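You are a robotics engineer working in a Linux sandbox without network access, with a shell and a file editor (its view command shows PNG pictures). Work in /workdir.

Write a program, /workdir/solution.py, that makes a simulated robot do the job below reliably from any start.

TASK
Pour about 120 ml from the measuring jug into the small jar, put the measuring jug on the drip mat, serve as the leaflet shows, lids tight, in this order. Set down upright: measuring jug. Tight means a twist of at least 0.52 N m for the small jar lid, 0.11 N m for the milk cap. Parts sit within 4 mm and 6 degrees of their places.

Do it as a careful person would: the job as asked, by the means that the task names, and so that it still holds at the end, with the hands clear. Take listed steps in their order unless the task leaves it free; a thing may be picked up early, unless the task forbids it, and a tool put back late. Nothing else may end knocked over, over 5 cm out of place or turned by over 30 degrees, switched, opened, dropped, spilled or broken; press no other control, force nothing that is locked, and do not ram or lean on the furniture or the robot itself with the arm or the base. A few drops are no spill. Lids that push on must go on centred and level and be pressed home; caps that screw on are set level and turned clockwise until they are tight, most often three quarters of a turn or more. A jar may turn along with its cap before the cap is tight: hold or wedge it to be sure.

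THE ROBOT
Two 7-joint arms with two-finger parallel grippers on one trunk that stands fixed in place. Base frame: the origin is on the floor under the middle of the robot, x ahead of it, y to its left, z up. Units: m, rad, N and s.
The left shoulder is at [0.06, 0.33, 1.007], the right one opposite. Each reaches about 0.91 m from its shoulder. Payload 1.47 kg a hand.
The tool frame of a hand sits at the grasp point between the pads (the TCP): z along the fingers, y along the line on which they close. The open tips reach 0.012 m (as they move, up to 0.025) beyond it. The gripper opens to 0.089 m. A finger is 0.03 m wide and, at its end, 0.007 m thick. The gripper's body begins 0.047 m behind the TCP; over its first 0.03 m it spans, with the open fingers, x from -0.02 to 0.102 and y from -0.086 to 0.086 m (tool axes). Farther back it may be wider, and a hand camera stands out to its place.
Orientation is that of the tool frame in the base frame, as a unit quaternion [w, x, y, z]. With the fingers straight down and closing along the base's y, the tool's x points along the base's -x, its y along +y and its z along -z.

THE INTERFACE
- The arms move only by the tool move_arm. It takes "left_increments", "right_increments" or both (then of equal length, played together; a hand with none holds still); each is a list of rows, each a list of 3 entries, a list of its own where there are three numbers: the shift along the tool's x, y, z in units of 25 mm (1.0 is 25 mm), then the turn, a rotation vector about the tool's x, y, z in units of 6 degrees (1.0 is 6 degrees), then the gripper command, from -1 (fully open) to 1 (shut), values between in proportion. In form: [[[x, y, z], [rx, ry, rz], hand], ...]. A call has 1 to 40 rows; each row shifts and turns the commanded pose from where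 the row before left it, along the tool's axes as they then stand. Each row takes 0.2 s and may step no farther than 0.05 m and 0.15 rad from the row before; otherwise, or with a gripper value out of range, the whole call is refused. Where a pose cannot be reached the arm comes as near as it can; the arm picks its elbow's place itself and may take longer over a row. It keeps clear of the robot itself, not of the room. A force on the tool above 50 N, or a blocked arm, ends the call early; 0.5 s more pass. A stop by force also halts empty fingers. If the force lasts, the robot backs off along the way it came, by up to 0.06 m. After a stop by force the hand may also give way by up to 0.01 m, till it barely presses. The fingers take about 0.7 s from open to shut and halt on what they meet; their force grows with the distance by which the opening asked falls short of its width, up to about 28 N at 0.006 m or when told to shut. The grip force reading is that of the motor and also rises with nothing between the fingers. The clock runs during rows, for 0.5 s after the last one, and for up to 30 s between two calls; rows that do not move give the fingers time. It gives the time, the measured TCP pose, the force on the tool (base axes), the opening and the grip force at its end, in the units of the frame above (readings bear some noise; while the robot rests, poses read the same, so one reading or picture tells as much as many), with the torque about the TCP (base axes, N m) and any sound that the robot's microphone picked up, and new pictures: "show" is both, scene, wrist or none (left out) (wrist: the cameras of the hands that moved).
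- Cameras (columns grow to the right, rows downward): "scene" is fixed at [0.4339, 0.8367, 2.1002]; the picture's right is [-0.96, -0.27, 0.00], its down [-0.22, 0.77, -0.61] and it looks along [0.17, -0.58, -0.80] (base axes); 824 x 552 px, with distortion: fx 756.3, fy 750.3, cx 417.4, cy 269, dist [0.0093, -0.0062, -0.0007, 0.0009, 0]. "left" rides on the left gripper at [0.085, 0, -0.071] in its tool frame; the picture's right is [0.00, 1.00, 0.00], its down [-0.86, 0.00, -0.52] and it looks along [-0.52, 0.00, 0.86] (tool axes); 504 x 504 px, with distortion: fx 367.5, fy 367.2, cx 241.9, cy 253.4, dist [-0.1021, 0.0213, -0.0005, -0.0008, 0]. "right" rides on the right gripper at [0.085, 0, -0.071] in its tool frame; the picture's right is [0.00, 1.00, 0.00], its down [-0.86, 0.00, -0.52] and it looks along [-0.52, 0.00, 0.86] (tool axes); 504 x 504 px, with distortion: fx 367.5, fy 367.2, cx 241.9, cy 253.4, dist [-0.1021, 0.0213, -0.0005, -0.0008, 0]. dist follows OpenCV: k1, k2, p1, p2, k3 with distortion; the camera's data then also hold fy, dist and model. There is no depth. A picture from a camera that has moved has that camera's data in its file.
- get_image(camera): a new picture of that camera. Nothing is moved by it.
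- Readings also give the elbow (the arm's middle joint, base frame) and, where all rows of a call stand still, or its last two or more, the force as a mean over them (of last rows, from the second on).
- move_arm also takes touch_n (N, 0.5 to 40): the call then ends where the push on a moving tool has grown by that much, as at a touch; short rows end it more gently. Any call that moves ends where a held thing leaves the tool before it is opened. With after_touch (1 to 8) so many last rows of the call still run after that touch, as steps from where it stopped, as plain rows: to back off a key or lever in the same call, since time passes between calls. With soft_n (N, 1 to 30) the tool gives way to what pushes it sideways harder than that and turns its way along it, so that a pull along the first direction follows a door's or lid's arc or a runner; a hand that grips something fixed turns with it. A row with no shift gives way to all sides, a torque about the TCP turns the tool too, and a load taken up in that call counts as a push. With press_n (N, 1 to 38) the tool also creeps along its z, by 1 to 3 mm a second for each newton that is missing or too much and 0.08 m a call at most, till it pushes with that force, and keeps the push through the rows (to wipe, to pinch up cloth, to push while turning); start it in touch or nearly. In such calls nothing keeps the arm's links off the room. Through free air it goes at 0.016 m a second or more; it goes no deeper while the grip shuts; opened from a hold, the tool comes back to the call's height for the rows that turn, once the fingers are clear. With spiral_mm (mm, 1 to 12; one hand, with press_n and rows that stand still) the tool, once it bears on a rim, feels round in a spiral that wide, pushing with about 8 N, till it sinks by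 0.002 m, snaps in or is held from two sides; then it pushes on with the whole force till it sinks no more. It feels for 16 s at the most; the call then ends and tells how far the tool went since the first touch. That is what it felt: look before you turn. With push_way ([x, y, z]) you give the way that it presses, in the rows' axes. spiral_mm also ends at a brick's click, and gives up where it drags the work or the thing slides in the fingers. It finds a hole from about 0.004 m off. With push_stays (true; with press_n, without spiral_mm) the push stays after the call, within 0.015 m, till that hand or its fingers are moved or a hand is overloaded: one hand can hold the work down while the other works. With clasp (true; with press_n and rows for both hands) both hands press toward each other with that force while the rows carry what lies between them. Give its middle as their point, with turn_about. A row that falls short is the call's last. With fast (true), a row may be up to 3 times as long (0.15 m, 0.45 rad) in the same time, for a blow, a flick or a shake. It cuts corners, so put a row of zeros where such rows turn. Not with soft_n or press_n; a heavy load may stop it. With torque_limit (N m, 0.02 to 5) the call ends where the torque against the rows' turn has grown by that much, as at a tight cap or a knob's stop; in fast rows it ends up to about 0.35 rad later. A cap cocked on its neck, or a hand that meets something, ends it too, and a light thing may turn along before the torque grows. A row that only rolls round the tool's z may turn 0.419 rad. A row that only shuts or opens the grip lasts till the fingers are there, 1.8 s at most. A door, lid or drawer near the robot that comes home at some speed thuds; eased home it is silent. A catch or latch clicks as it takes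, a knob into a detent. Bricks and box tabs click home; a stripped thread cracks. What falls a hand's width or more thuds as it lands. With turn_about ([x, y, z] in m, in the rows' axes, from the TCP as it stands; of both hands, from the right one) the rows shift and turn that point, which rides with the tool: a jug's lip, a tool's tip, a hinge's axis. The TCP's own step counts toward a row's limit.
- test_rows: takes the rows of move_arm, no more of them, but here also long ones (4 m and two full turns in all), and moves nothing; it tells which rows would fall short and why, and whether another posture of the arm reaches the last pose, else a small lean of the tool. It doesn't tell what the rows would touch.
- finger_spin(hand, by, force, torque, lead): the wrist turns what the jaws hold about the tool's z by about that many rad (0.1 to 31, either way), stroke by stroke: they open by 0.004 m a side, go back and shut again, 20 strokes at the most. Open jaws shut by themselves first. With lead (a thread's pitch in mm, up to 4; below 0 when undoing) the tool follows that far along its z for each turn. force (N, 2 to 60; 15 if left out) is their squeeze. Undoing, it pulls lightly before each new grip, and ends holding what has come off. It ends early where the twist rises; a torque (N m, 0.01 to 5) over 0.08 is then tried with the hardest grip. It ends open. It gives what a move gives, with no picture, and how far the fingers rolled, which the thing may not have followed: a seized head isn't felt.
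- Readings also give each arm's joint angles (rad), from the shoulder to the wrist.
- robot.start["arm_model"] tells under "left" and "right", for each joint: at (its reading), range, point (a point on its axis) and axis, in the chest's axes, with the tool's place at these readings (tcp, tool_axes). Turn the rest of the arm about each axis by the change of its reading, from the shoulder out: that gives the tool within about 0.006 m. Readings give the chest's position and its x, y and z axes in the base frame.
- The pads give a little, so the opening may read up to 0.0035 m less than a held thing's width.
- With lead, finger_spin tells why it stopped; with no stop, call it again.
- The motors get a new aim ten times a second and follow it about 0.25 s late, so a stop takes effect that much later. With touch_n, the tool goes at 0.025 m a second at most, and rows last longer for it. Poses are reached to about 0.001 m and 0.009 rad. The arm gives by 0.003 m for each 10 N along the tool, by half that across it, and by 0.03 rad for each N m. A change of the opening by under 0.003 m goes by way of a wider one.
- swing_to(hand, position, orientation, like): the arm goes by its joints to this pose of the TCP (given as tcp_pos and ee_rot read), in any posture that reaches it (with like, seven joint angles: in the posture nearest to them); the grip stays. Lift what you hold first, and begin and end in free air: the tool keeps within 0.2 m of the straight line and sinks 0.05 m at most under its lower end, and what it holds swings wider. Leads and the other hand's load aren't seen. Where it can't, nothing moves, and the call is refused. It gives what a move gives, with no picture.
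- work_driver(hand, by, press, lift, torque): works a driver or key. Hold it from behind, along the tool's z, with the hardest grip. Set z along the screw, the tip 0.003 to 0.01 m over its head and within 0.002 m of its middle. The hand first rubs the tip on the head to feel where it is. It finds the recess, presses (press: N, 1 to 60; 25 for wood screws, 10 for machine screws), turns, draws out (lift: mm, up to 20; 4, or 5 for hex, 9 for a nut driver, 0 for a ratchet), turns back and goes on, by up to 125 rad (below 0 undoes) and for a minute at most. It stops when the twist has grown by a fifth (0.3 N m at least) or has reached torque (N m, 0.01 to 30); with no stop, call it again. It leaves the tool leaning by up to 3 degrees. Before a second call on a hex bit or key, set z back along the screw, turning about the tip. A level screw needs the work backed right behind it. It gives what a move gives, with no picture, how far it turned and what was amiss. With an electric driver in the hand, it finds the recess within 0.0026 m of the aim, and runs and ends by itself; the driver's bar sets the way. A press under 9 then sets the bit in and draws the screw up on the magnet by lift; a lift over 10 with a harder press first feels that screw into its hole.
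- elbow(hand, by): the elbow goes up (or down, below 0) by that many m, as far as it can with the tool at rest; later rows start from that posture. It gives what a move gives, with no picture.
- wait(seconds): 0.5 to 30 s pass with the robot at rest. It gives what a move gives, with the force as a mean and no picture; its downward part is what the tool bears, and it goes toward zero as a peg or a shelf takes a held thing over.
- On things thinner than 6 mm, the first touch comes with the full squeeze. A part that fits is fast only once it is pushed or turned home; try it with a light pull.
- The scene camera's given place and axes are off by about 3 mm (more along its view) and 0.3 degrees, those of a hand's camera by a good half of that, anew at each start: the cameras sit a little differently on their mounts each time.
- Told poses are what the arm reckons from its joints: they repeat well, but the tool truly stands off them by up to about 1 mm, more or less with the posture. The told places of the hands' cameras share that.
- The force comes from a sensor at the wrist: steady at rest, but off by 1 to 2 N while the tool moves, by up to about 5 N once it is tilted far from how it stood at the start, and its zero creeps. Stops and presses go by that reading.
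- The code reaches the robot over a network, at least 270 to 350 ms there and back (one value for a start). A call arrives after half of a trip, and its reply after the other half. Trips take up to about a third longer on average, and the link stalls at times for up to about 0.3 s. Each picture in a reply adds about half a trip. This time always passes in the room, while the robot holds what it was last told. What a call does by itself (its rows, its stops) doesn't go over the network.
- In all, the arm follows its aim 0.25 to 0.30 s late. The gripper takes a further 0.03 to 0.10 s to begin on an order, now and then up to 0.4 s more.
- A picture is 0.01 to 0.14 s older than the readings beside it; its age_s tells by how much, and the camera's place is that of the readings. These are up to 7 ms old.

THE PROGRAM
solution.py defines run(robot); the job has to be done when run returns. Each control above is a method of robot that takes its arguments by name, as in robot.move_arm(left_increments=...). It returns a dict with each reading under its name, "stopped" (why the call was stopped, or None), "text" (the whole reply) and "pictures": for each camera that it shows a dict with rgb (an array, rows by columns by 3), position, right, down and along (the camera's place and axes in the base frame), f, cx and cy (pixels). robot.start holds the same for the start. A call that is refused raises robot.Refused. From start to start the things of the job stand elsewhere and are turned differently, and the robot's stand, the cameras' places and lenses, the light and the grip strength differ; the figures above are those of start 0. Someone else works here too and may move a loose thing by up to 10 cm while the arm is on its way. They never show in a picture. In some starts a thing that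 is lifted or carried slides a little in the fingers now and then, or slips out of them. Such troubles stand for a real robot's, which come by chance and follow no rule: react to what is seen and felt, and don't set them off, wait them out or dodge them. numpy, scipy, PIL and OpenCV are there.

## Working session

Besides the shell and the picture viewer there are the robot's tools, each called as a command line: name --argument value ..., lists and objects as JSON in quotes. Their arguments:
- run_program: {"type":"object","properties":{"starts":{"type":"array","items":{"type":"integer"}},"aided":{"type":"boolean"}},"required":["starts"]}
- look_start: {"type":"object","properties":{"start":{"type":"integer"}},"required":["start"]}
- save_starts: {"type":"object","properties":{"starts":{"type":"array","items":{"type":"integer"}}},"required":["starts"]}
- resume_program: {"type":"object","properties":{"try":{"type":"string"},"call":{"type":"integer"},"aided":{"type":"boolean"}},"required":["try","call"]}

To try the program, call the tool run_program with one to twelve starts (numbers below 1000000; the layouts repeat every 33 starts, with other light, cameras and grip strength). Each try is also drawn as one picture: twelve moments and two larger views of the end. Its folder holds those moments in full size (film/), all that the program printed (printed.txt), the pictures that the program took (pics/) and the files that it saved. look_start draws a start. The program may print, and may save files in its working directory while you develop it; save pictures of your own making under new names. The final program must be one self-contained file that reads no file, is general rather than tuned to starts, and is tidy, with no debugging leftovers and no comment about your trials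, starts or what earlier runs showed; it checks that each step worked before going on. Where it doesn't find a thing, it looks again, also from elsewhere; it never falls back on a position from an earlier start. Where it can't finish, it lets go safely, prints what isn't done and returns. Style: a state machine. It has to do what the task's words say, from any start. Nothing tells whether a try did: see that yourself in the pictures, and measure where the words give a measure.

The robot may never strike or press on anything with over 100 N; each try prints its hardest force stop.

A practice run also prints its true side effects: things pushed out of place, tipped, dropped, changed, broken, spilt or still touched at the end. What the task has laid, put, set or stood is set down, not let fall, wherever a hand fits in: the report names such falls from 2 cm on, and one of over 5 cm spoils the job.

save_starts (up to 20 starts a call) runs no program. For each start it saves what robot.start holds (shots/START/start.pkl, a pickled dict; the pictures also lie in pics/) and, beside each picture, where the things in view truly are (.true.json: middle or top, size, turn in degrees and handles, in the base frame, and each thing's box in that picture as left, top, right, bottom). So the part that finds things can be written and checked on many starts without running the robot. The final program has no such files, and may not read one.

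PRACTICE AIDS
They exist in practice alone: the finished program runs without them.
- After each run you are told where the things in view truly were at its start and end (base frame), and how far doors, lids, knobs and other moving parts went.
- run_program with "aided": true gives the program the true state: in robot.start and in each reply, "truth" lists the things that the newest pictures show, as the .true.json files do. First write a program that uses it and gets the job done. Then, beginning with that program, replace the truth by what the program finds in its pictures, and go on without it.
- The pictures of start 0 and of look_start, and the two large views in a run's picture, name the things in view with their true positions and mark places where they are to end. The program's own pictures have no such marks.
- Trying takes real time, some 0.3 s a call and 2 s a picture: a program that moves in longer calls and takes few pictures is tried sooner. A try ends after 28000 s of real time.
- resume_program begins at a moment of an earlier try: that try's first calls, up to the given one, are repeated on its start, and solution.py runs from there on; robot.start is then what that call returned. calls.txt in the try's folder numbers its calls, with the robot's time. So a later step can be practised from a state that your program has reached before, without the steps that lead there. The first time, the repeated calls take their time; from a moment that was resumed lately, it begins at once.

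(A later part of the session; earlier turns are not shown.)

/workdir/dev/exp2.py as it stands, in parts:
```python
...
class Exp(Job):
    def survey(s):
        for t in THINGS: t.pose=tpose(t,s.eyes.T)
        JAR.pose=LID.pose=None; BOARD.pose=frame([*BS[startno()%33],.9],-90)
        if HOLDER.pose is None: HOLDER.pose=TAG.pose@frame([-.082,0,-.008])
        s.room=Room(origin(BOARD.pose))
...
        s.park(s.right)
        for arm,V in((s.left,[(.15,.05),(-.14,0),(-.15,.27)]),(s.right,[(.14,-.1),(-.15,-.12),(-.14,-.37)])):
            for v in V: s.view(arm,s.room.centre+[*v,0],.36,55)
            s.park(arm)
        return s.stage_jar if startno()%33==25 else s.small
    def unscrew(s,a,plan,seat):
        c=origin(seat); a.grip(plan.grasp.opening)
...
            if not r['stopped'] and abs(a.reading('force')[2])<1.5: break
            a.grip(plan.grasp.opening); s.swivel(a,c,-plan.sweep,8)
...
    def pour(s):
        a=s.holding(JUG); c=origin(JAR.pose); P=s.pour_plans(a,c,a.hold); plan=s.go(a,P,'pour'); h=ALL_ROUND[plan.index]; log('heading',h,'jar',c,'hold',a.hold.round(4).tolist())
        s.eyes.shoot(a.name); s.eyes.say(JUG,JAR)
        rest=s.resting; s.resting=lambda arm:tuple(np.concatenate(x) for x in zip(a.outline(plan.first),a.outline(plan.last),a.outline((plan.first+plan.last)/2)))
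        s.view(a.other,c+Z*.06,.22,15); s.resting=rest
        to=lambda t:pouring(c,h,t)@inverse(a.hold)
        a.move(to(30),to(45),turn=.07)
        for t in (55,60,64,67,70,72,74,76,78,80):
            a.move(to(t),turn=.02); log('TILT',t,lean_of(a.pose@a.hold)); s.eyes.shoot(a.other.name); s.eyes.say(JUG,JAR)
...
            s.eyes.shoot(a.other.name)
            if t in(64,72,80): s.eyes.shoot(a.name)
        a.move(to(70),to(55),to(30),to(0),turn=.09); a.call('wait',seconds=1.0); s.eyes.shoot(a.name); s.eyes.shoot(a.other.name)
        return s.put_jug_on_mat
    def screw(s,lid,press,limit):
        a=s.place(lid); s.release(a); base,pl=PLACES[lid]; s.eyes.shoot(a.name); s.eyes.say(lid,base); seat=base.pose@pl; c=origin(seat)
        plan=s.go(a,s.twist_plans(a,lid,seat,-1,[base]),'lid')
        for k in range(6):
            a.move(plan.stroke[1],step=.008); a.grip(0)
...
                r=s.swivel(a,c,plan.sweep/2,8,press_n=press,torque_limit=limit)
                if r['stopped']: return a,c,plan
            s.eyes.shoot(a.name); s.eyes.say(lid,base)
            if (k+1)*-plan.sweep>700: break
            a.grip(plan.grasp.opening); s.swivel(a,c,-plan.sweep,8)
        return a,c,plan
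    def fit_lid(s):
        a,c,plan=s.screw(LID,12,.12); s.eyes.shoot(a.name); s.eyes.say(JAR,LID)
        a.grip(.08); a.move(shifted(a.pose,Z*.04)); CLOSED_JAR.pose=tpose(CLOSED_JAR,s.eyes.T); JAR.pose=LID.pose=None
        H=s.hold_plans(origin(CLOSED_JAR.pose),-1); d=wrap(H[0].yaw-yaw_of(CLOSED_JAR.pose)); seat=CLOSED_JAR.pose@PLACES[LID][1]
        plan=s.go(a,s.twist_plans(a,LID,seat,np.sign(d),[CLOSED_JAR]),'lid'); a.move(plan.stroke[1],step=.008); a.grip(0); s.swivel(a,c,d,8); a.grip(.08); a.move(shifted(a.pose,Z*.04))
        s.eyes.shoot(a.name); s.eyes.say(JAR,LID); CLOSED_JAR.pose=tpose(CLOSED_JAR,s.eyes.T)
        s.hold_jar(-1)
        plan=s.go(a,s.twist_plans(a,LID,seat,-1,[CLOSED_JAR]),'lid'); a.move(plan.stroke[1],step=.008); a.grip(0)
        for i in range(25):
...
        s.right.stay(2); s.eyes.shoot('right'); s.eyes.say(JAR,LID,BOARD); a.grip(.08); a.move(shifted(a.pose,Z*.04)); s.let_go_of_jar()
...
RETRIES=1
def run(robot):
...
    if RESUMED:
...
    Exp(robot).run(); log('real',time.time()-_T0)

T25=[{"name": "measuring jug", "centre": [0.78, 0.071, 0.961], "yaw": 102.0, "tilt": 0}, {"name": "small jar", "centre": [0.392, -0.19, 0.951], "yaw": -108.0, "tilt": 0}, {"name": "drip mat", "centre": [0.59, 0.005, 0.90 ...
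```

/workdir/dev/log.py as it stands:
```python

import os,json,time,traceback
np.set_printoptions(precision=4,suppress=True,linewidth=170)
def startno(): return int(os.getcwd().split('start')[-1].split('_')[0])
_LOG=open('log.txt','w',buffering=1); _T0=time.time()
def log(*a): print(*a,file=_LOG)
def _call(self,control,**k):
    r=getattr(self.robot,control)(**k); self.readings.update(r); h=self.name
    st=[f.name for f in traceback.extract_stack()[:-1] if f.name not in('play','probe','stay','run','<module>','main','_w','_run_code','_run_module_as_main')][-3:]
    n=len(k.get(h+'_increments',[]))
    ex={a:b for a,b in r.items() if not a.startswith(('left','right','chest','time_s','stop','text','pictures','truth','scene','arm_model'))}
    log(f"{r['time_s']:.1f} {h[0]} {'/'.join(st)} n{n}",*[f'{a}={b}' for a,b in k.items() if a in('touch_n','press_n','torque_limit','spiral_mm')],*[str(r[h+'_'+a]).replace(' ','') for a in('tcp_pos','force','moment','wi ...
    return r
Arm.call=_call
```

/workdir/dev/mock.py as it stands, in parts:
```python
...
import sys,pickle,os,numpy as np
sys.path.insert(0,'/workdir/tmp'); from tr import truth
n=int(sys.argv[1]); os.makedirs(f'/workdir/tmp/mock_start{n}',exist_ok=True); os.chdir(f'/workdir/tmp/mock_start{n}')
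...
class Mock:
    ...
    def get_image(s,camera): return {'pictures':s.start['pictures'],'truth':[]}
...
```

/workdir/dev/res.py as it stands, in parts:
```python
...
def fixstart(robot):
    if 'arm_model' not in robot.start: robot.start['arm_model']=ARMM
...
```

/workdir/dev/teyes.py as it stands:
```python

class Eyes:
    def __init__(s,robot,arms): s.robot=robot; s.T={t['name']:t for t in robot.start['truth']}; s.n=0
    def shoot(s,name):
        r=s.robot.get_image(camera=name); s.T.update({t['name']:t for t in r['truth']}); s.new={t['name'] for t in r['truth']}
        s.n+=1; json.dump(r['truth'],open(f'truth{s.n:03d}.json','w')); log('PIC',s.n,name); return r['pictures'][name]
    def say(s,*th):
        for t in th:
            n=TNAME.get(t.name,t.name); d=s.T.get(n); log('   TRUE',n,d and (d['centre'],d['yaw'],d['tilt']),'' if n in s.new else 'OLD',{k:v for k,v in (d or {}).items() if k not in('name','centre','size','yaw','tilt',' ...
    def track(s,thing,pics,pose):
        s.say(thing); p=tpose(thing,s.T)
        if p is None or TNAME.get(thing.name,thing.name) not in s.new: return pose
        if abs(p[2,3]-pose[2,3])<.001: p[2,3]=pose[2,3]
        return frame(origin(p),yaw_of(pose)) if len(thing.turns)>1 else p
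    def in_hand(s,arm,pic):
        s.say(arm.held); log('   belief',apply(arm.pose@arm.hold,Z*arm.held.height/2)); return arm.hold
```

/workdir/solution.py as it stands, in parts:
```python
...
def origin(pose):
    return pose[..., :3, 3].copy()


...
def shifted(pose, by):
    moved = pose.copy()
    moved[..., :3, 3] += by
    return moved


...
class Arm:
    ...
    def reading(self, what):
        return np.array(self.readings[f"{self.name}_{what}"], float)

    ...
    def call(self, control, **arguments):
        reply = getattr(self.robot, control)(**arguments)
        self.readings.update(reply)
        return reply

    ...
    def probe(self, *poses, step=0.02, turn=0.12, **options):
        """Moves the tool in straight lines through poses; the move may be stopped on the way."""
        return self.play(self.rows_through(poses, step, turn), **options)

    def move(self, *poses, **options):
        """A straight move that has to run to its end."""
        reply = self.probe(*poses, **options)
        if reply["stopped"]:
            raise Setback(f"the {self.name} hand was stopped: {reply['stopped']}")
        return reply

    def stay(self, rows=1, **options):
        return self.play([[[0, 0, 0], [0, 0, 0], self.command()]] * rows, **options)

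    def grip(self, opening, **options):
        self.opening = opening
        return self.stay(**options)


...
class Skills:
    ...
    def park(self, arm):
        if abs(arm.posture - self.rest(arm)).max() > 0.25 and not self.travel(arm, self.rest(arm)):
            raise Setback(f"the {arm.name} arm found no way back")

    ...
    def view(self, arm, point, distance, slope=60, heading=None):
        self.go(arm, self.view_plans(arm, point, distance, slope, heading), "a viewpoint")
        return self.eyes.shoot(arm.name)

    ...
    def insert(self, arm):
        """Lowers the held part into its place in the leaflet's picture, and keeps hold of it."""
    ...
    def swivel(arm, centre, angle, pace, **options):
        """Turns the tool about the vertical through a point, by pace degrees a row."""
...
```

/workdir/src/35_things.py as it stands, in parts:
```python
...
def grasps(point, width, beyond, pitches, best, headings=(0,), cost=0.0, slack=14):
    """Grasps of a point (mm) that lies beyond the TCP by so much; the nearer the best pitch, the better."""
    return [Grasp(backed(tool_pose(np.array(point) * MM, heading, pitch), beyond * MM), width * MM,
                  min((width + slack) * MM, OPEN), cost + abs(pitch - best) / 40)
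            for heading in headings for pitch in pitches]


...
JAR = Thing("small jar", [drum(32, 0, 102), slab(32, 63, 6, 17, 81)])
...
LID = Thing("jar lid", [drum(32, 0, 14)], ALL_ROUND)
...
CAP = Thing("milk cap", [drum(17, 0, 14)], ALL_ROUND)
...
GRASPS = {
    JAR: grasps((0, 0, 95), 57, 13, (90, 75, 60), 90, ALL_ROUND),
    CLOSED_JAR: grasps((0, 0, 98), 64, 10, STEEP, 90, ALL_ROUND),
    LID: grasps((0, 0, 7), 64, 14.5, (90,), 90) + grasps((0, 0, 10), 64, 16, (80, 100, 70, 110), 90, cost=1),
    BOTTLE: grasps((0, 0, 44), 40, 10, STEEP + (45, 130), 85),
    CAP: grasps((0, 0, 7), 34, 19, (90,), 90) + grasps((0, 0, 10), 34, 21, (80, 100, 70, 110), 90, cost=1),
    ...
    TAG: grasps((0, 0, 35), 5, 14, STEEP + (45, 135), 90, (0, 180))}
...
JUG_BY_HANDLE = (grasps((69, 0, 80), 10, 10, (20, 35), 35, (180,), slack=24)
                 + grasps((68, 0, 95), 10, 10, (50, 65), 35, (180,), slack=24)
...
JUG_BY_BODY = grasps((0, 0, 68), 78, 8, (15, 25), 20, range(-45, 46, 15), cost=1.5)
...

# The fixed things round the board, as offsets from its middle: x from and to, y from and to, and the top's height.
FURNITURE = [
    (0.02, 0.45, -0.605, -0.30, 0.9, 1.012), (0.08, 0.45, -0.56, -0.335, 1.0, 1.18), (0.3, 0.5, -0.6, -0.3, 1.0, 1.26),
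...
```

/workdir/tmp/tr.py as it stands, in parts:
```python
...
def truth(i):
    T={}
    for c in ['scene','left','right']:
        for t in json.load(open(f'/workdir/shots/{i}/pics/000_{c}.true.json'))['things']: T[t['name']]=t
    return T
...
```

```bash
cd /workdir
python3 - <<'E'
p='/workdir/src/35_things.py'; s=open(p).read()
a=s.index("JAR_BY_HANDLE ="); b=s.index("JUG_BY_HANDLE =")
s=s[:a]+'''JAR_BY_HANDLE = (grasps((55, 0, 64), 11, 10, (15, 22, 30), 22, (180,), slack=30)
                 + grasps((55, 0, 64), 11, 10, (135, 145, 155), 150, slack=30))
'''+s[b:]
a=s.index("TWISTS ="); b=s.index("\n# The fixed things")
s=s[:a]+'''TWISTS = {LID: grasps((0, 0, 7), 64, 5, (90,), 90) + grasps((0, 0, 7), 64, 6, (80, 70, 60), 90, cost=2),
          CAP: grasps((0, 0, 7), 34, 10, (90,), 90) + grasps((0, 0, 7), 34, 11, (80, 70, 60), 90, cost=2)}
'''+s[b:]
open(p,'w').write(s)
p='/workdir/dev/exp2.py'; s=open(p).read()
s=s.replace('''        s.park(s.right)
        for arm,V''','''        if RESUMED: return s.open_jar
        s.park(s.right)
        for arm,V''')
a=s.index("    def unscrew"); b=s.index("    def pour")
s=s[:a]+'''    def unscrew(s,a,plan,seat):
        c=origin(seat); a.grip(plan.grasp.opening)
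        for k in range(8):
            a.move(shifted(plan.stroke[1],Z*(.01+.001*k)*(k>0)),step=.008); a.grip(0)
            s.swivel(a,c,plan.sweep,8 if k else 4); s.eyes.shoot('right'); s.eyes.say(JAR,LID)
            r=a.probe(shifted(a.pose,.012*Z),step=.002,touch_n=4); s.right.stay(2)
            if not r['stopped'] and abs(a.reading('force')[2])<1.5: break
            a.grip(plan.grasp.opening); s.swivel(a,c,-plan.sweep,8)
        plan.grasp=GRASPS[LID][0]
'''+s[b:]
s=s.replace("torque_limit=limit,push_stays=True)\n                if r['stopped'] or a.reading('moment')[2]>limit:","torque_limit=limit)\n                if r['stopped']:")
s=s.replace("for j in range(4):\n                r=s.swivel(a,c,plan.sweep/4","for j in range(2):\n                r=s.swivel(a,c,plan.sweep/2")
s=s.replace("s.swivel(a,c,-3,3,press_n=5,push_stays=True)\n            if a.reading('moment')[2]>.85: break","s.swivel(a,c,-4,2)\n            if a.reading('moment')[2]>1.5: break")
s=s.replace("s.view(a.other,c+Z*.07,.22,40)","s.view(a.other,c+Z*.06,.22,15)").replace("for i in range(2): a.call('wait',seconds=1.0)","a.call('wait',seconds=2.0); log('   mean',a.reading('mean force'))")
s=s.replace("def run(robot): Exp(robot).run()","""def run(robot):
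    global RESUMED
    RESUMED='arm_model' not in robot.start or robot.start['time_s']>1; fixstart(robot)
    if RESUMED:
        import sys; sys.path.insert(0,'/workdir/tmp')
        robot.start['truth']=T25+robot.get_image(camera='scene')['truth']+robot.get_image(camera='right')['truth']
    Exp(robot).run()""").replace("import sys; sys.path.insert(0,'/workdir/tmp')\n        ","")
import sys,json; sys.path.insert(0,'/workdir/tmp')
from tr import truth
s+='\nT25='+json.dumps([{k:t[k] for k in('name','centre','yaw','tilt')} for t in truth(25).values() if 'yaw' in t])+'\n'
open(p,'w').write(s)
E
cat src/[0-9]*.py dev/log.py dev/res.py dev/tpose.py dev/teyes.py dev/exp2.py > solution.py; python3 dev/mock.py 25; sed -n '29,35p' runs/008_start25/calls.txt
```

```text
29 56.7 s move_arm
30 57.0 s get_image
31 60.0 s swing_to
32 62.3 s swing_to
33 63.8 s move_arm
34 64.2 s get_image
35 65.5 s move_armTraceback (most recent call last):
  File "/workdir/dev/mock.py", line 25, in <module>
    G['run'](Mock())
    ~~~~~~~~^^^^^^^^
  File "/workdir/solution.py", line 1256, in run
    Exp(robot).run(); log('real',time.time()-_T0)
    ~~~~~~~~~~~~~~^^
  File "/workdir/solution.py", line 1005, in run
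    state, setbacks = state(), 0
                      ~~~~~^^
  File "/workdir/solution.py", line 1201, in pour
    a.call('wait',seconds=2.0); log('   mean',a.reading('mean force'))
                                              ~~~~~~~~~^^^^^^^^^^^^^^
  File "/workdir/solution.py", line 329, in reading
    return np.array(self.readings[f"{self.name}_{what}"], float)
                    ~~~~~~~~~~~~~^^^^^^^^^^^^^^^^^^^^^^^
KeyError: 'left_mean force'
```

resume_program --try "008_start25" --call 33 --aided true

```text
start 25: the program ran to its end; ended at 427 s after 216 calls; force stops 0; side effects: none; picture: runs/010_start25/film.png
truly, at the start (base frame, m): measuring jug middle [0.78, 0.071, 0.961], turned 102.0 degrees; small jar middle [0.392, -0.19, 0.951], turned -108.0 degrees; drip mat middle [0.59, 0.005, 0.903], turned -90.0 degrees; little milk bottle middle [0.532, 0.61, 0.937], turned 165.0 degrees; syrup vial middle [0.368, 0.346, 0.931], turned -179.0 degrees; steel straw middle [0.48, 0.106, 0.988], turned -90.0 degrees; wooden stirrer middle [0.48, 0.066, 0.983], turned -90.0 degrees; order tag middle [0.48, 0.188, 0.931], turned -90.0 degrees; small jar lid middle [0.397, -0.175, 0.998], turned -108.0 degrees; milk cap middle [0.56, 0.513, 0.907], turned -27.0 degrees; vial cork middle [0.475, 0.445, 0.918], turned -157.0 degrees; pump collar middle [0.41, 0.0, 0.909], turned -84.0 degrees; waffle heat dial middle [0.632, -0.119, 0.964], turned to 0.0 degrees (shut 0.0, open 210.0); garnish holder middle [0.48, 0.27, 0.915], turned -90.0 degrees
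truly, at the end (base frame, m): measuring jug middle [0.593, 0.02, 0.965], turned 75.0 degrees; small jar middle [0.601, 0.314, 0.965], turned -168.0 degrees; drip mat middle [0.59, 0.005, 0.903], turned -90.0 degrees; little milk bottle middle [0.532, 0.61, 0.937], turned 165.0 degrees; syrup vial middle [0.368, 0.346, 0.931], turned -179.0 degrees; steel straw middle [0.48, 0.106, 0.988], turned -90.0 degrees; order tag middle [0.48, 0.188, 0.931], turned -90.0 degrees; small jar lid middle [0.616, 0.317, 1.012], turned -29.0 degrees; milk cap middle [0.56, 0.513, 0.907], turned -27.0 degrees; vial cork middle [0.475, 0.445, 0.918], turned -157.0 degrees; garnish holder middle [0.48, 0.27, 0.915], turned -90.0 degrees; serving board middle [0.615, 0.227, 0.913], turned -90.0 degrees; blender speed dial middle [0.75, 0.571, 1.066], turned to 0.0 degrees (shut 0.0, open 120.0); pulse key middle [0.755, 0.641, 1.059], slid to -0.0 (shut 0.0, open 0.002); leaflet middle [0.962, 0.194, 1.045], turned -87.0 degrees; blender middle [0.841, 0.607, 1.106], turned -90.0 degrees
truly, parts that move: waffle heat dial turns from 0 (shut) to 210 (open) degrees: 0 at the start, 0 to 0 on the way, 0 at the end; blender speed dial turns from 0 (shut) to 120 (open) degrees: 0 at the start, 0 to 0 on the way, 0 at the end; pulse key slides from 0 (shut) to 2 (open) mm: -0 at the start, -0 to -0 on the way, -0 at the end; frothing disc turns from 0 (shut) to 360 (open) degrees: 0 at the start, 0 to 0 on the way, 0 at the end; waffle iron lid turns from 0 (shut) to 86 (open) degrees: -0 at the start, -0 to -0 on the way, -0 at the end; top counter unit drawer slides from 0 (shut) to 475 (open) mm: 0 at the start, 0 to 0 on the way, 0 at the end; second counter unit drawer slides from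 0 (shut) to 475 (open) mm: 0 at the start, 0 to 0 on the way, 0 at the end; right counter cupboard door turns from 0 (shut) to 108 (open) degrees: 0 at the start, 0 to 0 on the way, 0 at the end
```

```bash
cd /workdir; cat > dev/lg.sh <<'E'
#!/bin/bash
# compact log view: lg.sh file
grep -v -e PIC -e 'travel' -e 'close_on/move' -e 'close_on/grip' -e 'release/' -e 'insert/move' -e 'lift/move' $1 | sed 's/the force on the tool changed by as much.*/TOUCH/; s/little milk //; s/small //; s/measuring //' | cut -c1-170 | awk '/^   /{printf " |%s",$0;next}{printf "\n%s",$0}' | sed 's/  */ /g; s/TRUE //g; s/\b0\././g; s/, /,/g'
E
chmod +x dev/lg.sh; dev/lg.sh runs/010_start25/log.txt | grep -v 'pour/move'
```

```text
 | jar ([.363,-.143,.951],135.0,0) 
74.2 r close_on/squeeze/grip n1 [.3283,-.1089,.9676] [-.3,-.3,.7] [.13,.09,.08] .0109 27.6 y135.3 
80.8 l open_jar/unscrew/grip n1 [.3741,-.154,1.0379] [-.2,-.1,-.3] [.01,-.03,.0] .0779 .0 y-74.9 
82.7 l open_jar/unscrew/move n5 [.3748,-.1538,1.0024] [-.1,.8,-.1] [-.12,-.03,.01] .0779 .1 y-74.8 
84.6 l open_jar/unscrew/grip n1 [.3736,-.1541,1.0032] [-.5,.3,.1] [-.06,-.05,.02] .0632 27.8 y-75.0 
89.2 l open_jar/unscrew/swivel n18 [.3759,-.1544,1.0041] [2.5,3.2,1.7] [-.16,-.04,-.07] .0629 26.8 y-4.9 | jar ([.362,-.143,.951],135.0,1) | jar lid ([.373,-.154,.999],-175.0,1) 
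91.4 l open_jar/unscrew n7 touch_n=4 [.3755,-.1545,1.0042] [1.7,.6,.2] [-.02,-.07,-.03] .0629 27.4 y-4.9 TOUCH
92.7 r open_jar/unscrew n2 [.3279,-.1092,.9678] [-2.9,-1.2,.6] [.17,.01,.01] .0109 27.7 y134.0 
94.0 l open_jar/unscrew/grip n1 [.3747,-.155,1.0042] [.0,.1,-.1] [-.01,.0,.01] .0775 .0 y-5.0 
96.8 l open_jar/unscrew/swivel n9 [.3733,-.1543,1.0046] [-.4,-.1,.0] [.02,-.07,.01] .0775 .1 y-75.0 
98.1 l open_jar/unscrew/move n2 [.374,-.1546,1.0142] [.0,-.3,-.2] [.05,-.01,.0] .0775 .1 y-74.9 
100.2 l open_jar/unscrew/grip n1 [.3737,-.1547,1.0143] [-2.6,-.2,2.4] [-.05,.09,.06] .0629 27.6 y-74.9 
102.9 l open_jar/unscrew/swivel n9 [.3744,-.1542,1.0154] [-1.9,2.0,3.1] [-.08,-.08,-.08] .0629 27.5 y-4.8 | jar ([.363,-.143,.951],135.0,0) | jar lid ([.374,-.154,1.0],-105.0,0) 
105.2 l open_jar/unscrew n7 touch_n=4 [.3746,-.1544,1.0154] [-1.5,1.8,-1.2] [-.03,-.04,-.01] .0629 27.1 y-4.9 TOUCH
106.5 r open_jar/unscrew n2 [.3292,-.1096,.9677] [.4,-2.0,.8] [.13,.09,.09] .0109 27.5 y134.4 
107.9 l open_jar/unscrew/grip n1 [.3748,-.1548,1.0158] [.2,.0,-.1] [-.01,.02,.0] .0779 .0 y-4.9 
110.6 l open_jar/unscrew/swivel n9 [.3738,-.1547,1.0155] [.0,1.0,-.3] [-.12,.01,.01] .0779 .0 y-75.0 
111.7 l open_jar/unscrew/move n1 [.3738,-.1548,1.0154] [.0,.6,-.7] [-.09,.0,.0] .0779 .0 y-75.2 
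113.6 l open_jar/unscrew/grip n1 [.3739,-.1547,1.0158] [-.5,.8,2.4] [-.06,-.03,.0] .0636 27.7 y-75.2 
116.4 l open_jar/unscrew/swivel n9 [.3747,-.1541,1.0168] [-.4,1.6,4.9] [.04,-.03,-.06] .0636 27.7 y-5.2 | jar ([.363,-.143,.951],135.0,0) | jar lid ([.374,-.154,1.001],-35.0,0) 
118.8 l open_jar/unscrew n7 touch_n=4 [.3745,-.1538,1.018] [.2,.1,-1.8] [.0,.04,.0] .0636 27.7 y-5.2 TOUCH
120.1 r open_jar/unscrew n2 [.329,-.1091,.9686] [-.8,.0,.4] [.06,.01,.08] .0109 28.2 y134.5 
121.4 l open_jar/unscrew/grip n1 [.3749,-.1545,1.018] [-.5,.6,-.6] [-.09,-.09,.0] .0775 .0 y-5.2 
124.2 l open_jar/unscrew/swivel n9 [.3743,-.1549,1.0178] [.3,.3,.0] [-.06,.04,.0] .0775 .1 y-74.8 
125.3 l open_jar/unscrew/move n1 [.3741,-.1539,1.0162] [-.4,.4,-.3] [-.06,-.07,.01] .0775 .0 y-75.3 
127.2 l open_jar/unscrew/grip n1 [.3742,-.1537,1.0166] [-.2,.8,.2] [-.11,-.05,.0] .0636 27.7 y-75.3 
129.9 l open_jar/unscrew/swivel n9 [.3746,-.1541,1.0167] [-.1,.5,1.7] [-.03,-.06,.0] .0636 28.4 y-5.0 | jar ([.363,-.142,.951],135.0,1) | jar lid ([.374,-.154,1.002],35.0,0) 
132.8 l open_jar/unscrew n7 touch_n=4 [.3734,-.1542,1.028] [.0,.4,-.5] [-.06,-.02,.0] .0636 27.6 y-5.3 
134.1 r open_jar/unscrew n2 [.3291,-.1092,.9684] [-.4,.2,.1] [.07,.06,.02] .0109 27.7 y134.4 
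137.3 r open_jar/let_go_of_jar/grip n1 [.3291,-.1091,.9685] [-.3,-.2,.4] [.06,.02,.05] .0415 .0 y134.5 
138.9 r open_jar/let_go_of_jar/move n3 [.2906,-.0706,.9943] [-.3,-.2,.2] [.05,.0,.05] .0415 .1 y134.5 | jar lid ([.375,.159,.951],85.0,0) | belief [.3748 .1592 .9519]
153.6 l lay_lid_aside/set_down/move n3 [.3752,.1608,.9367] [-.3,.6,-.3] [-.09,-.06,.0] .0636 27.9 y45.1 
156.0 l lay_lid_aside/set_down/lower n7 touch_n=4.0 [.3755,.161,.9222] [-.5,.8,.5] [-.09,-.1,.0] .0636 28.0 y45.0 TOUCH | jar lid ([.376,.161,.907],85.0,0) | jug ([.78,.071,.961],102.0,0) 
172.4 l close_on/squeeze/grip n1 [.7671,.1325,.9859] [1.9,.8,-2.3] [-.43,.11,-.29] .0099 27.8 y-78.0 
heading 225 jar [ .3742 -.1542 .9 ] hold [[-.5751,.0002,.8181,-.0249],[-.0023,1.0,-.0018,.0],[-.8181,-.0029,-.5751,.1139],[.0,.0,.0,1.0 | jug ([.454,-.076,1.0],46.0,1) | jar ([.362,-.142,.951],135.0,0) 
TILT 55 54.90879907657513 | jug ([.446,-.083,1.046],46.0,56) | jar ([.362,-.142,.951],135.0,0) 
192.3 l pour n0 [.4562,-.0715,1.112] [-.1,.6,-1.8] [-.07,-.04,.0] .0099 27.9 y-135.1 | mean [-.11 .53 -1.72]
TILT 60 59.617722256360004 | jug ([.444,-.084,1.05],46.0,60) | jar ([.362,-.142,.951],135.0,0) 
198.2 l pour n0 [.4512,-.0768,1.1177] [-.2,.6,-1.6] [-.09,-.05,-.01] .0099 27.6 y-135.0 | mean [-.26 .6 -1.58]
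TILT 64 64.15666154308141 | jug ([.442,-.086,1.054],46.0,65) | jar ([.362,-.142,.951],135.0,0) 
203.9 l pour n0 [.4454,-.083,1.1222] [-.3,.0,-2.0] [-.01,-.06,-.01] .0099 27.7 y-135.0 | mean [-.19 .02 -1.89]
TILT 67 67.04153563653611 | jug ([.441,-.087,1.057],46.0,68) | jar ([.362,-.142,.951],135.0,0) 
210.1 l pour n0 [.4414,-.0861,1.1245] [.3,-.4,-1.3] [.05,.04,-.01] .0099 27.4 y-135.1 | mean [ .11 -.38 -1.48]
TILT 70 70.1119701273299 | jug ([.439,-.09,1.06],46.0,71) | jar ([.362,-.142,.951],135.0,0) 
215.7 l pour n0 [.437,-.0911,1.1283] [.4,-.1,-1.3] [.01,.05,.0] .0099 28.3 y-135.0 | mean [ .45 .09 -1.24]
TILT 72 72.1797875224793 | jug ([.438,-.09,1.062],46.0,73) | jar ([.362,-.142,.951],135.0,0) 
221.1 l pour n0 [.4343,-.0935,1.1298] [.5,-.3,-.7] [.02,.09,.01] .0099 28.0 y-135.0 | mean [ .51 -.19 -.88]
TILT 74 73.8935151520674 | jug ([.436,-.092,1.064],47.0,74) | jar ([.362,-.142,.951],135.0,0) 
227.1 l pour n0 [.4311,-.0963,1.1317] [.6,-.5,-.7] [.05,.09,.02] .0099 28.0 y-134.9 | mean [ .36 -.65 -.84]
TILT 76 76.1348005695002 | jug ([.436,-.093,1.067],47.0,77) | jar ([.362,-.142,.951],135.0,0) 
232.3 l pour n0 [.4285,-.0991,1.134] [.3,-.6,-.4] [.05,.06,.01] .0099 28.1 y-135.0 | mean [ .26 -.53 -.47]
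TILT 78 77.77875587239906 | jug ([.435,-.095,1.069],48.0,78) | jar ([.362,-.142,.951],135.0,0) 
237.6 l pour n0 [.426,-.1024,1.136] [.6,-.3,-.3] [.01,.1,.03] .0099 27.7 y-134.9 | mean [ .32 -.45 -.45]
TILT 80 80.07077593601008 | jug ([.432,-.096,1.07],48.0,81) | jar ([.362,-.142,.951],135.0,0) 
242.9 l pour n0 [.4218,-.1061,1.1367] [-.2,-.8,-.2] [.06,.0,.01] .0099 28.4 y-135.0 | mean [-.08 -.68 -.19]
249.9 l pour n0 [.4982,-.03,1.0265] [1.5,3.3,-1.0] [-.25,.09,.21] .0099 28.1 y-135.2 | jug ([.594,.02,1.012],75.0,1) | belief [.5915 .0056 1.0126]
257.2 l put_jug_on_mat/set_down/move n4 [.6091,.0806,1.0074] [1.8,2.4,-2.5] [-.43,.17,-.13] .0099 27.8 y-105.1 
259.5 l put_jug_on_mat/set_down/lower n7 touch_n=4.0 [.6096,.0811,.99] [1.6,3.4,.7] [-.61,.2,-.17] .0099 27.6 y-105.4 | jug ([.593,.02,.965],75.0,0) | jar ([.362,-.142,.951],135.0,0) 
275.9 l close_on/squeeze/grip n1 [.3732,-.1536,1.0083] [.4,.6,.5] [-.1,.02,-.01] .0561 27.9 y-90.0 | jar ([.615,.335,1.01],90.0,0) | belief [.6143 .3192 1.0098] | serving board ([.615,.23,.913],-90.0,0) 
290.2 l place/insert/lower n7 touch_n=4.0 [.6149,.3202,1.0223] [.4,.5,-2.0] [-.06,.01,-.01] .0561 28.1 y-135.0 TOUCH | jar ([.616,.337,.965],90.0,0) | jar lid ([.376,.161,.907],85.0,0) 
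307.0 l close_on/squeeze/grip n1 [.3742,.1587,.9262] [.3,.1,.2] [-.03,.03,-.01] .0636 28.0 y-135.0 | jar lid ([.615,.32,1.057],85.0,1) | belief [.6158 .3203 1.0576] | jar ([.616,.337,.965],90.0,0) 
319.9 l place/insert/lower n7 touch_n=4.0 [.614,.3191,1.0342] [.0,-.1,.5] [-.02,-.01,.0] .0636 28.0 y-134.7 TOUCH
321.3 l place/insert/lower n3 touch_n=4.0 [.6141,.3191,1.0342] [.3,.1,.3] [-.04,-.03,.01] .0636 27.6 y-134.7 TOUCH | jar lid ([.615,.322,1.015],85.0,0) | jar ([.615,.337,.965],90.0,0) 
332.1 l fit_lid/screw/move n5 [.6157,.321,1.0173] [.3,.4,.2] [-.07,.01,.0] .0775 .0 y45.0 
334.2 l fit_lid/screw/grip n1 [.6154,.3212,1.0174] [-.1,.6,.2] [-.09,-.01,.0] .0636 27.6 y44.7 
339.3 l fit_lid/screw/swivel n13 press_n=12 torque_limit=.12 [.6162,.3205,1.0156] [-3.2,.5,11.2] [-.06,-.03,.07] .0636 28.2 y-55.2 
343.0 l fit_lid/screw/swivel n13 press_n=12 torque_limit=.12 [.6154,.321,1.0141] [.2,.6,.4] [-.13,-.06,-.03] .0636 27.6 y-153.0 the torque grew by the amount as | jar ([.617,.336,.965],86.0,0) | jar lid ([.616,.321,1.013],-113.0,0) 
344.9 l fit_lid/grip n1 [.6155,.3215,1.014] [.4,.7,.0] [-.12,.05,-.01] .0802 .1 y-152.9 
346.4 l fit_lid/move n3 [.6163,.3213,1.0539] [.6,.8,-.1] [-.12,.07,-.01] .0802 .0 y-152.9 
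352.0 l fit_lid/move n5 [.6157,.32,1.0173] [.4,.4,.3] [-.07,.04,.0] .0802 .1 y-139.0 
354.4 l fit_lid/grip n1 [.6157,.3201,1.0177] [.2,.7,2.6] [-.08,.04,-.01] .0636 27.7 y-139.0 
358.2 l fit_lid/swivel n14 [.6169,.3207,1.018] [.7,-1.2,2.5] [-.08,.03,-.09] .0636 28.2 y-30.1 
359.5 l fit_lid/grip n1 [.6167,.3209,1.0168] [.7,.4,.1] [-.07,.08,-.01] .0796 .1 y-30.0 
361.0 l fit_lid/move n3 [.6167,.3208,1.0575] [.3,.4,-.5] [-.07,.04,.0] .0796 .0 y-30.0 | jar ([.601,.317,.965],-166.0,0) | jar lid ([.616,.321,1.013],-4.0,0) | jar ([.601,.317,.965],-166.0,0) 
376.8 r close_on/squeeze/grip n1 [.5541,.3046,.9801] [1.3,1.5,.3] [-.09,.02,-.15] .0109 28.0 y14.3 
383.4 l fit_lid/move n5 [.6166,.3191,1.0165] [.1,.6,.4] [-.11,-.01,.0] .0796 .1 y55.9 
385.4 l fit_lid/grip n1 [.6162,.3191,1.0168] [-.5,1.0,-.2] [-.07,.0,-.02] .0632 28.1 y56.1 
386.8 l fit_lid/swivel n2 [.6163,.319,1.0169] [-.6,.9,.1] [.03,.07,.29] .0629 27.2 y52.6 
388.1 l fit_lid/swivel n2 [.6161,.3186,1.0168] [.4,.1,.0] [-.08,.03,.42] .0629 27.7 y48.7 
389.4 l fit_lid/swivel n2 [.6161,.3187,1.0167] [.5,-.4,.2] [-.1,.07,.55] .0629 27.0 y45.2 
390.8 l fit_lid/swivel n2 [.6161,.3187,1.0166] [.6,-.6,.0] [-.05,.16,.64] .0629 27.4 y41.3 
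392.1 l fit_lid/swivel n2 [.6161,.3187,1.0166] [.5,-.7,.3] [-.03,.06,.74] .0629 26.3 y37.3 
393.4 l fit_lid/swivel n2 [.6161,.3188,1.0166] [.1,-.9,.7] [-.02,.09,.83] .0626 26.7 y33.6 
394.7 l fit_lid/swivel n2 [.6162,.3188,1.0165] [.2,-1.2,.6] [-.01,.12,.89] .0629 27.4 y29.7 
396.1 l fit_lid/swivel n2 [.6161,.3188,1.0165] [1.4,-1.6,-.1] [-.06,.02,.94] .0629 26.6 y25.5 
397.4 l fit_lid/swivel n2 [.616,.3187,1.0165] [1.7,-1.8,-.2] [-.09,.06,1.02] .0629 27.4 y21.8 
398.8 l fit_lid/swivel n2 [.6155,.3174,1.0165] [2.6,-3.5,.1] [-.26,-.04,1.11] .0629 26.5 y18.1 
400.1 l fit_lid/swivel n2 [.6156,.3175,1.0164] [2.1,-3.7,.4] [-.04,.06,.71] .0636 27.6 y13.3 
401.5 l fit_lid/swivel n2 [.6147,.3183,1.0166] [1.6,-1.6,.0] [-.2,.04,.49] .0636 28.5 y8.7 
402.8 l fit_lid/swivel n2 [.6145,.319,1.0164] [2.1,-1.0,.2] [-.14,-.01,.42] .0629 26.7 y4.8 
404.1 l fit_lid/swivel n2 [.6147,.3183,1.0164] [1.9,-2.4,-.3] [-.19,.04,.76] .0629 26.7 y1.5 
405.4 l fit_lid/swivel n2 [.6146,.318,1.0164] [2.6,-3.5,-.5] [-.09,.05,.99] .0629 26.7 y-2.2 
406.8 l fit_lid/swivel n2 [.6141,.3172,1.0164] [2.4,-4.4,.1] [-.02,.03,.85] .0632 27.9 y-6.5 
408.1 l fit_lid/swivel n2 [.6136,.3172,1.0162] [1.3,-4.0,.0] [-.18,.12,.67] .0636 28.0 y-10.8 
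409.4 l fit_lid/swivel n2 [.6136,.3187,1.0163] [.3,-2.8,.5] [-.05,.01,.45] .0636 27.9 y-15.1 
410.7 l fit_lid/swivel n2 [.613,.3199,1.0163] [.3,-2.4,.0] [-.13,.09,.68] .0629 27.1 y-18.8 
412.1 l fit_lid/swivel n2 [.6132,.3193,1.0162] [1.2,-3.3,.1] [-.18,-.01,.85] .0626 26.0 y-22.5 
413.4 l fit_lid/swivel n2 [.6132,.3186,1.0163] [1.2,-5.0,.2] [-.04,.06,1.01] .0629 26.6 y-26.2 
414.7 l fit_lid/swivel n2 [.6128,.3185,1.0164] [1.4,-4.2,.2] [-.1,.01,.8] .0632 28.1 y-30.4 
416.0 l fit_lid/swivel n2 [.6121,.3191,1.0161] [-.3,-3.5,.1] [-.14,.09,.62] .0636 28.2 y-35.2 
417.4 l fit_lid/swivel n2 [.6116,.3202,1.0161] [.4,-2.3,-.2] [-.06,.14,.45] .0636 27.3 y-39.3 
418.7 l fit_lid/swivel n2 [.6123,.3217,1.0165] [.5,-.9,.2] [-.17,.03,.69] .0629 27.1 y-42.7 
420.0 r fit_lid n2 [.5522,.306,.981] [-1.1,3.8,1.0] [.2,.15,-.58] .0119 28.1 y11.7 | jar ([.601,.315,.966],-171.0,1) | jar lid ([.617,.318,1.013],-33.0,1) | serving board ([.615,.227,.913],-90.0,0) 
422.1 l fit_lid/grip n1 [.6121,.3214,1.0166] [.7,.3,-.1] [-.06,.08,.0] .0796 .2 y-43.9 
423.6 l fit_lid/move n3 [.6122,.3215,1.0558] [.7,.5,-.1] [-.09,.09,.0] .0796 .0 y-43.9 
425.4 r fit_lid/let_go_of_jar/grip n1 [.5538,.3034,.9814] [1.4,1.6,.4] [-.07,.11,-.19] .0405 .1 y13.7 
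426.9 r fit_lid/let_go_of_jar/move n3 [.4982,.2904,.9953] [1.5,1.8,.2] [-.07,.08,-.21] .0405 .2 y14.0 
real 1512.7818298339844
```

```bash
cd /workdir && ls runs/010_start25/pics/*.png | xargs -n1 basename | tr '\n' ' '
```

```text
045_scene.png 046_right.png 049_right.png 063_right.png 073_right.png 082_right.png 092_right.png 106_left.png 112_left.png 116_left.png 125_left.png 127_right.png 131_right.png 133_right.png 135_right.png 137_right.png 140_right.png 142_right.png 143_left.png 145_right.png 147_right.png 150_right.png 152_right.png 154_right.png 156_right.png 157_left.png 160_right.png 162_right.png 164_right.png 166_right.png 168_right.png 171_right.png 173_right.png 175_right.png 176_left.png 179_left.png 181_right.png 184_left.png 189_left.png 194_left.png 202_left.png 208_left.png 213_left.png 220_left.png 228_left.png 235_left.png 245_left.png 251_right.png 286_right.png 
```

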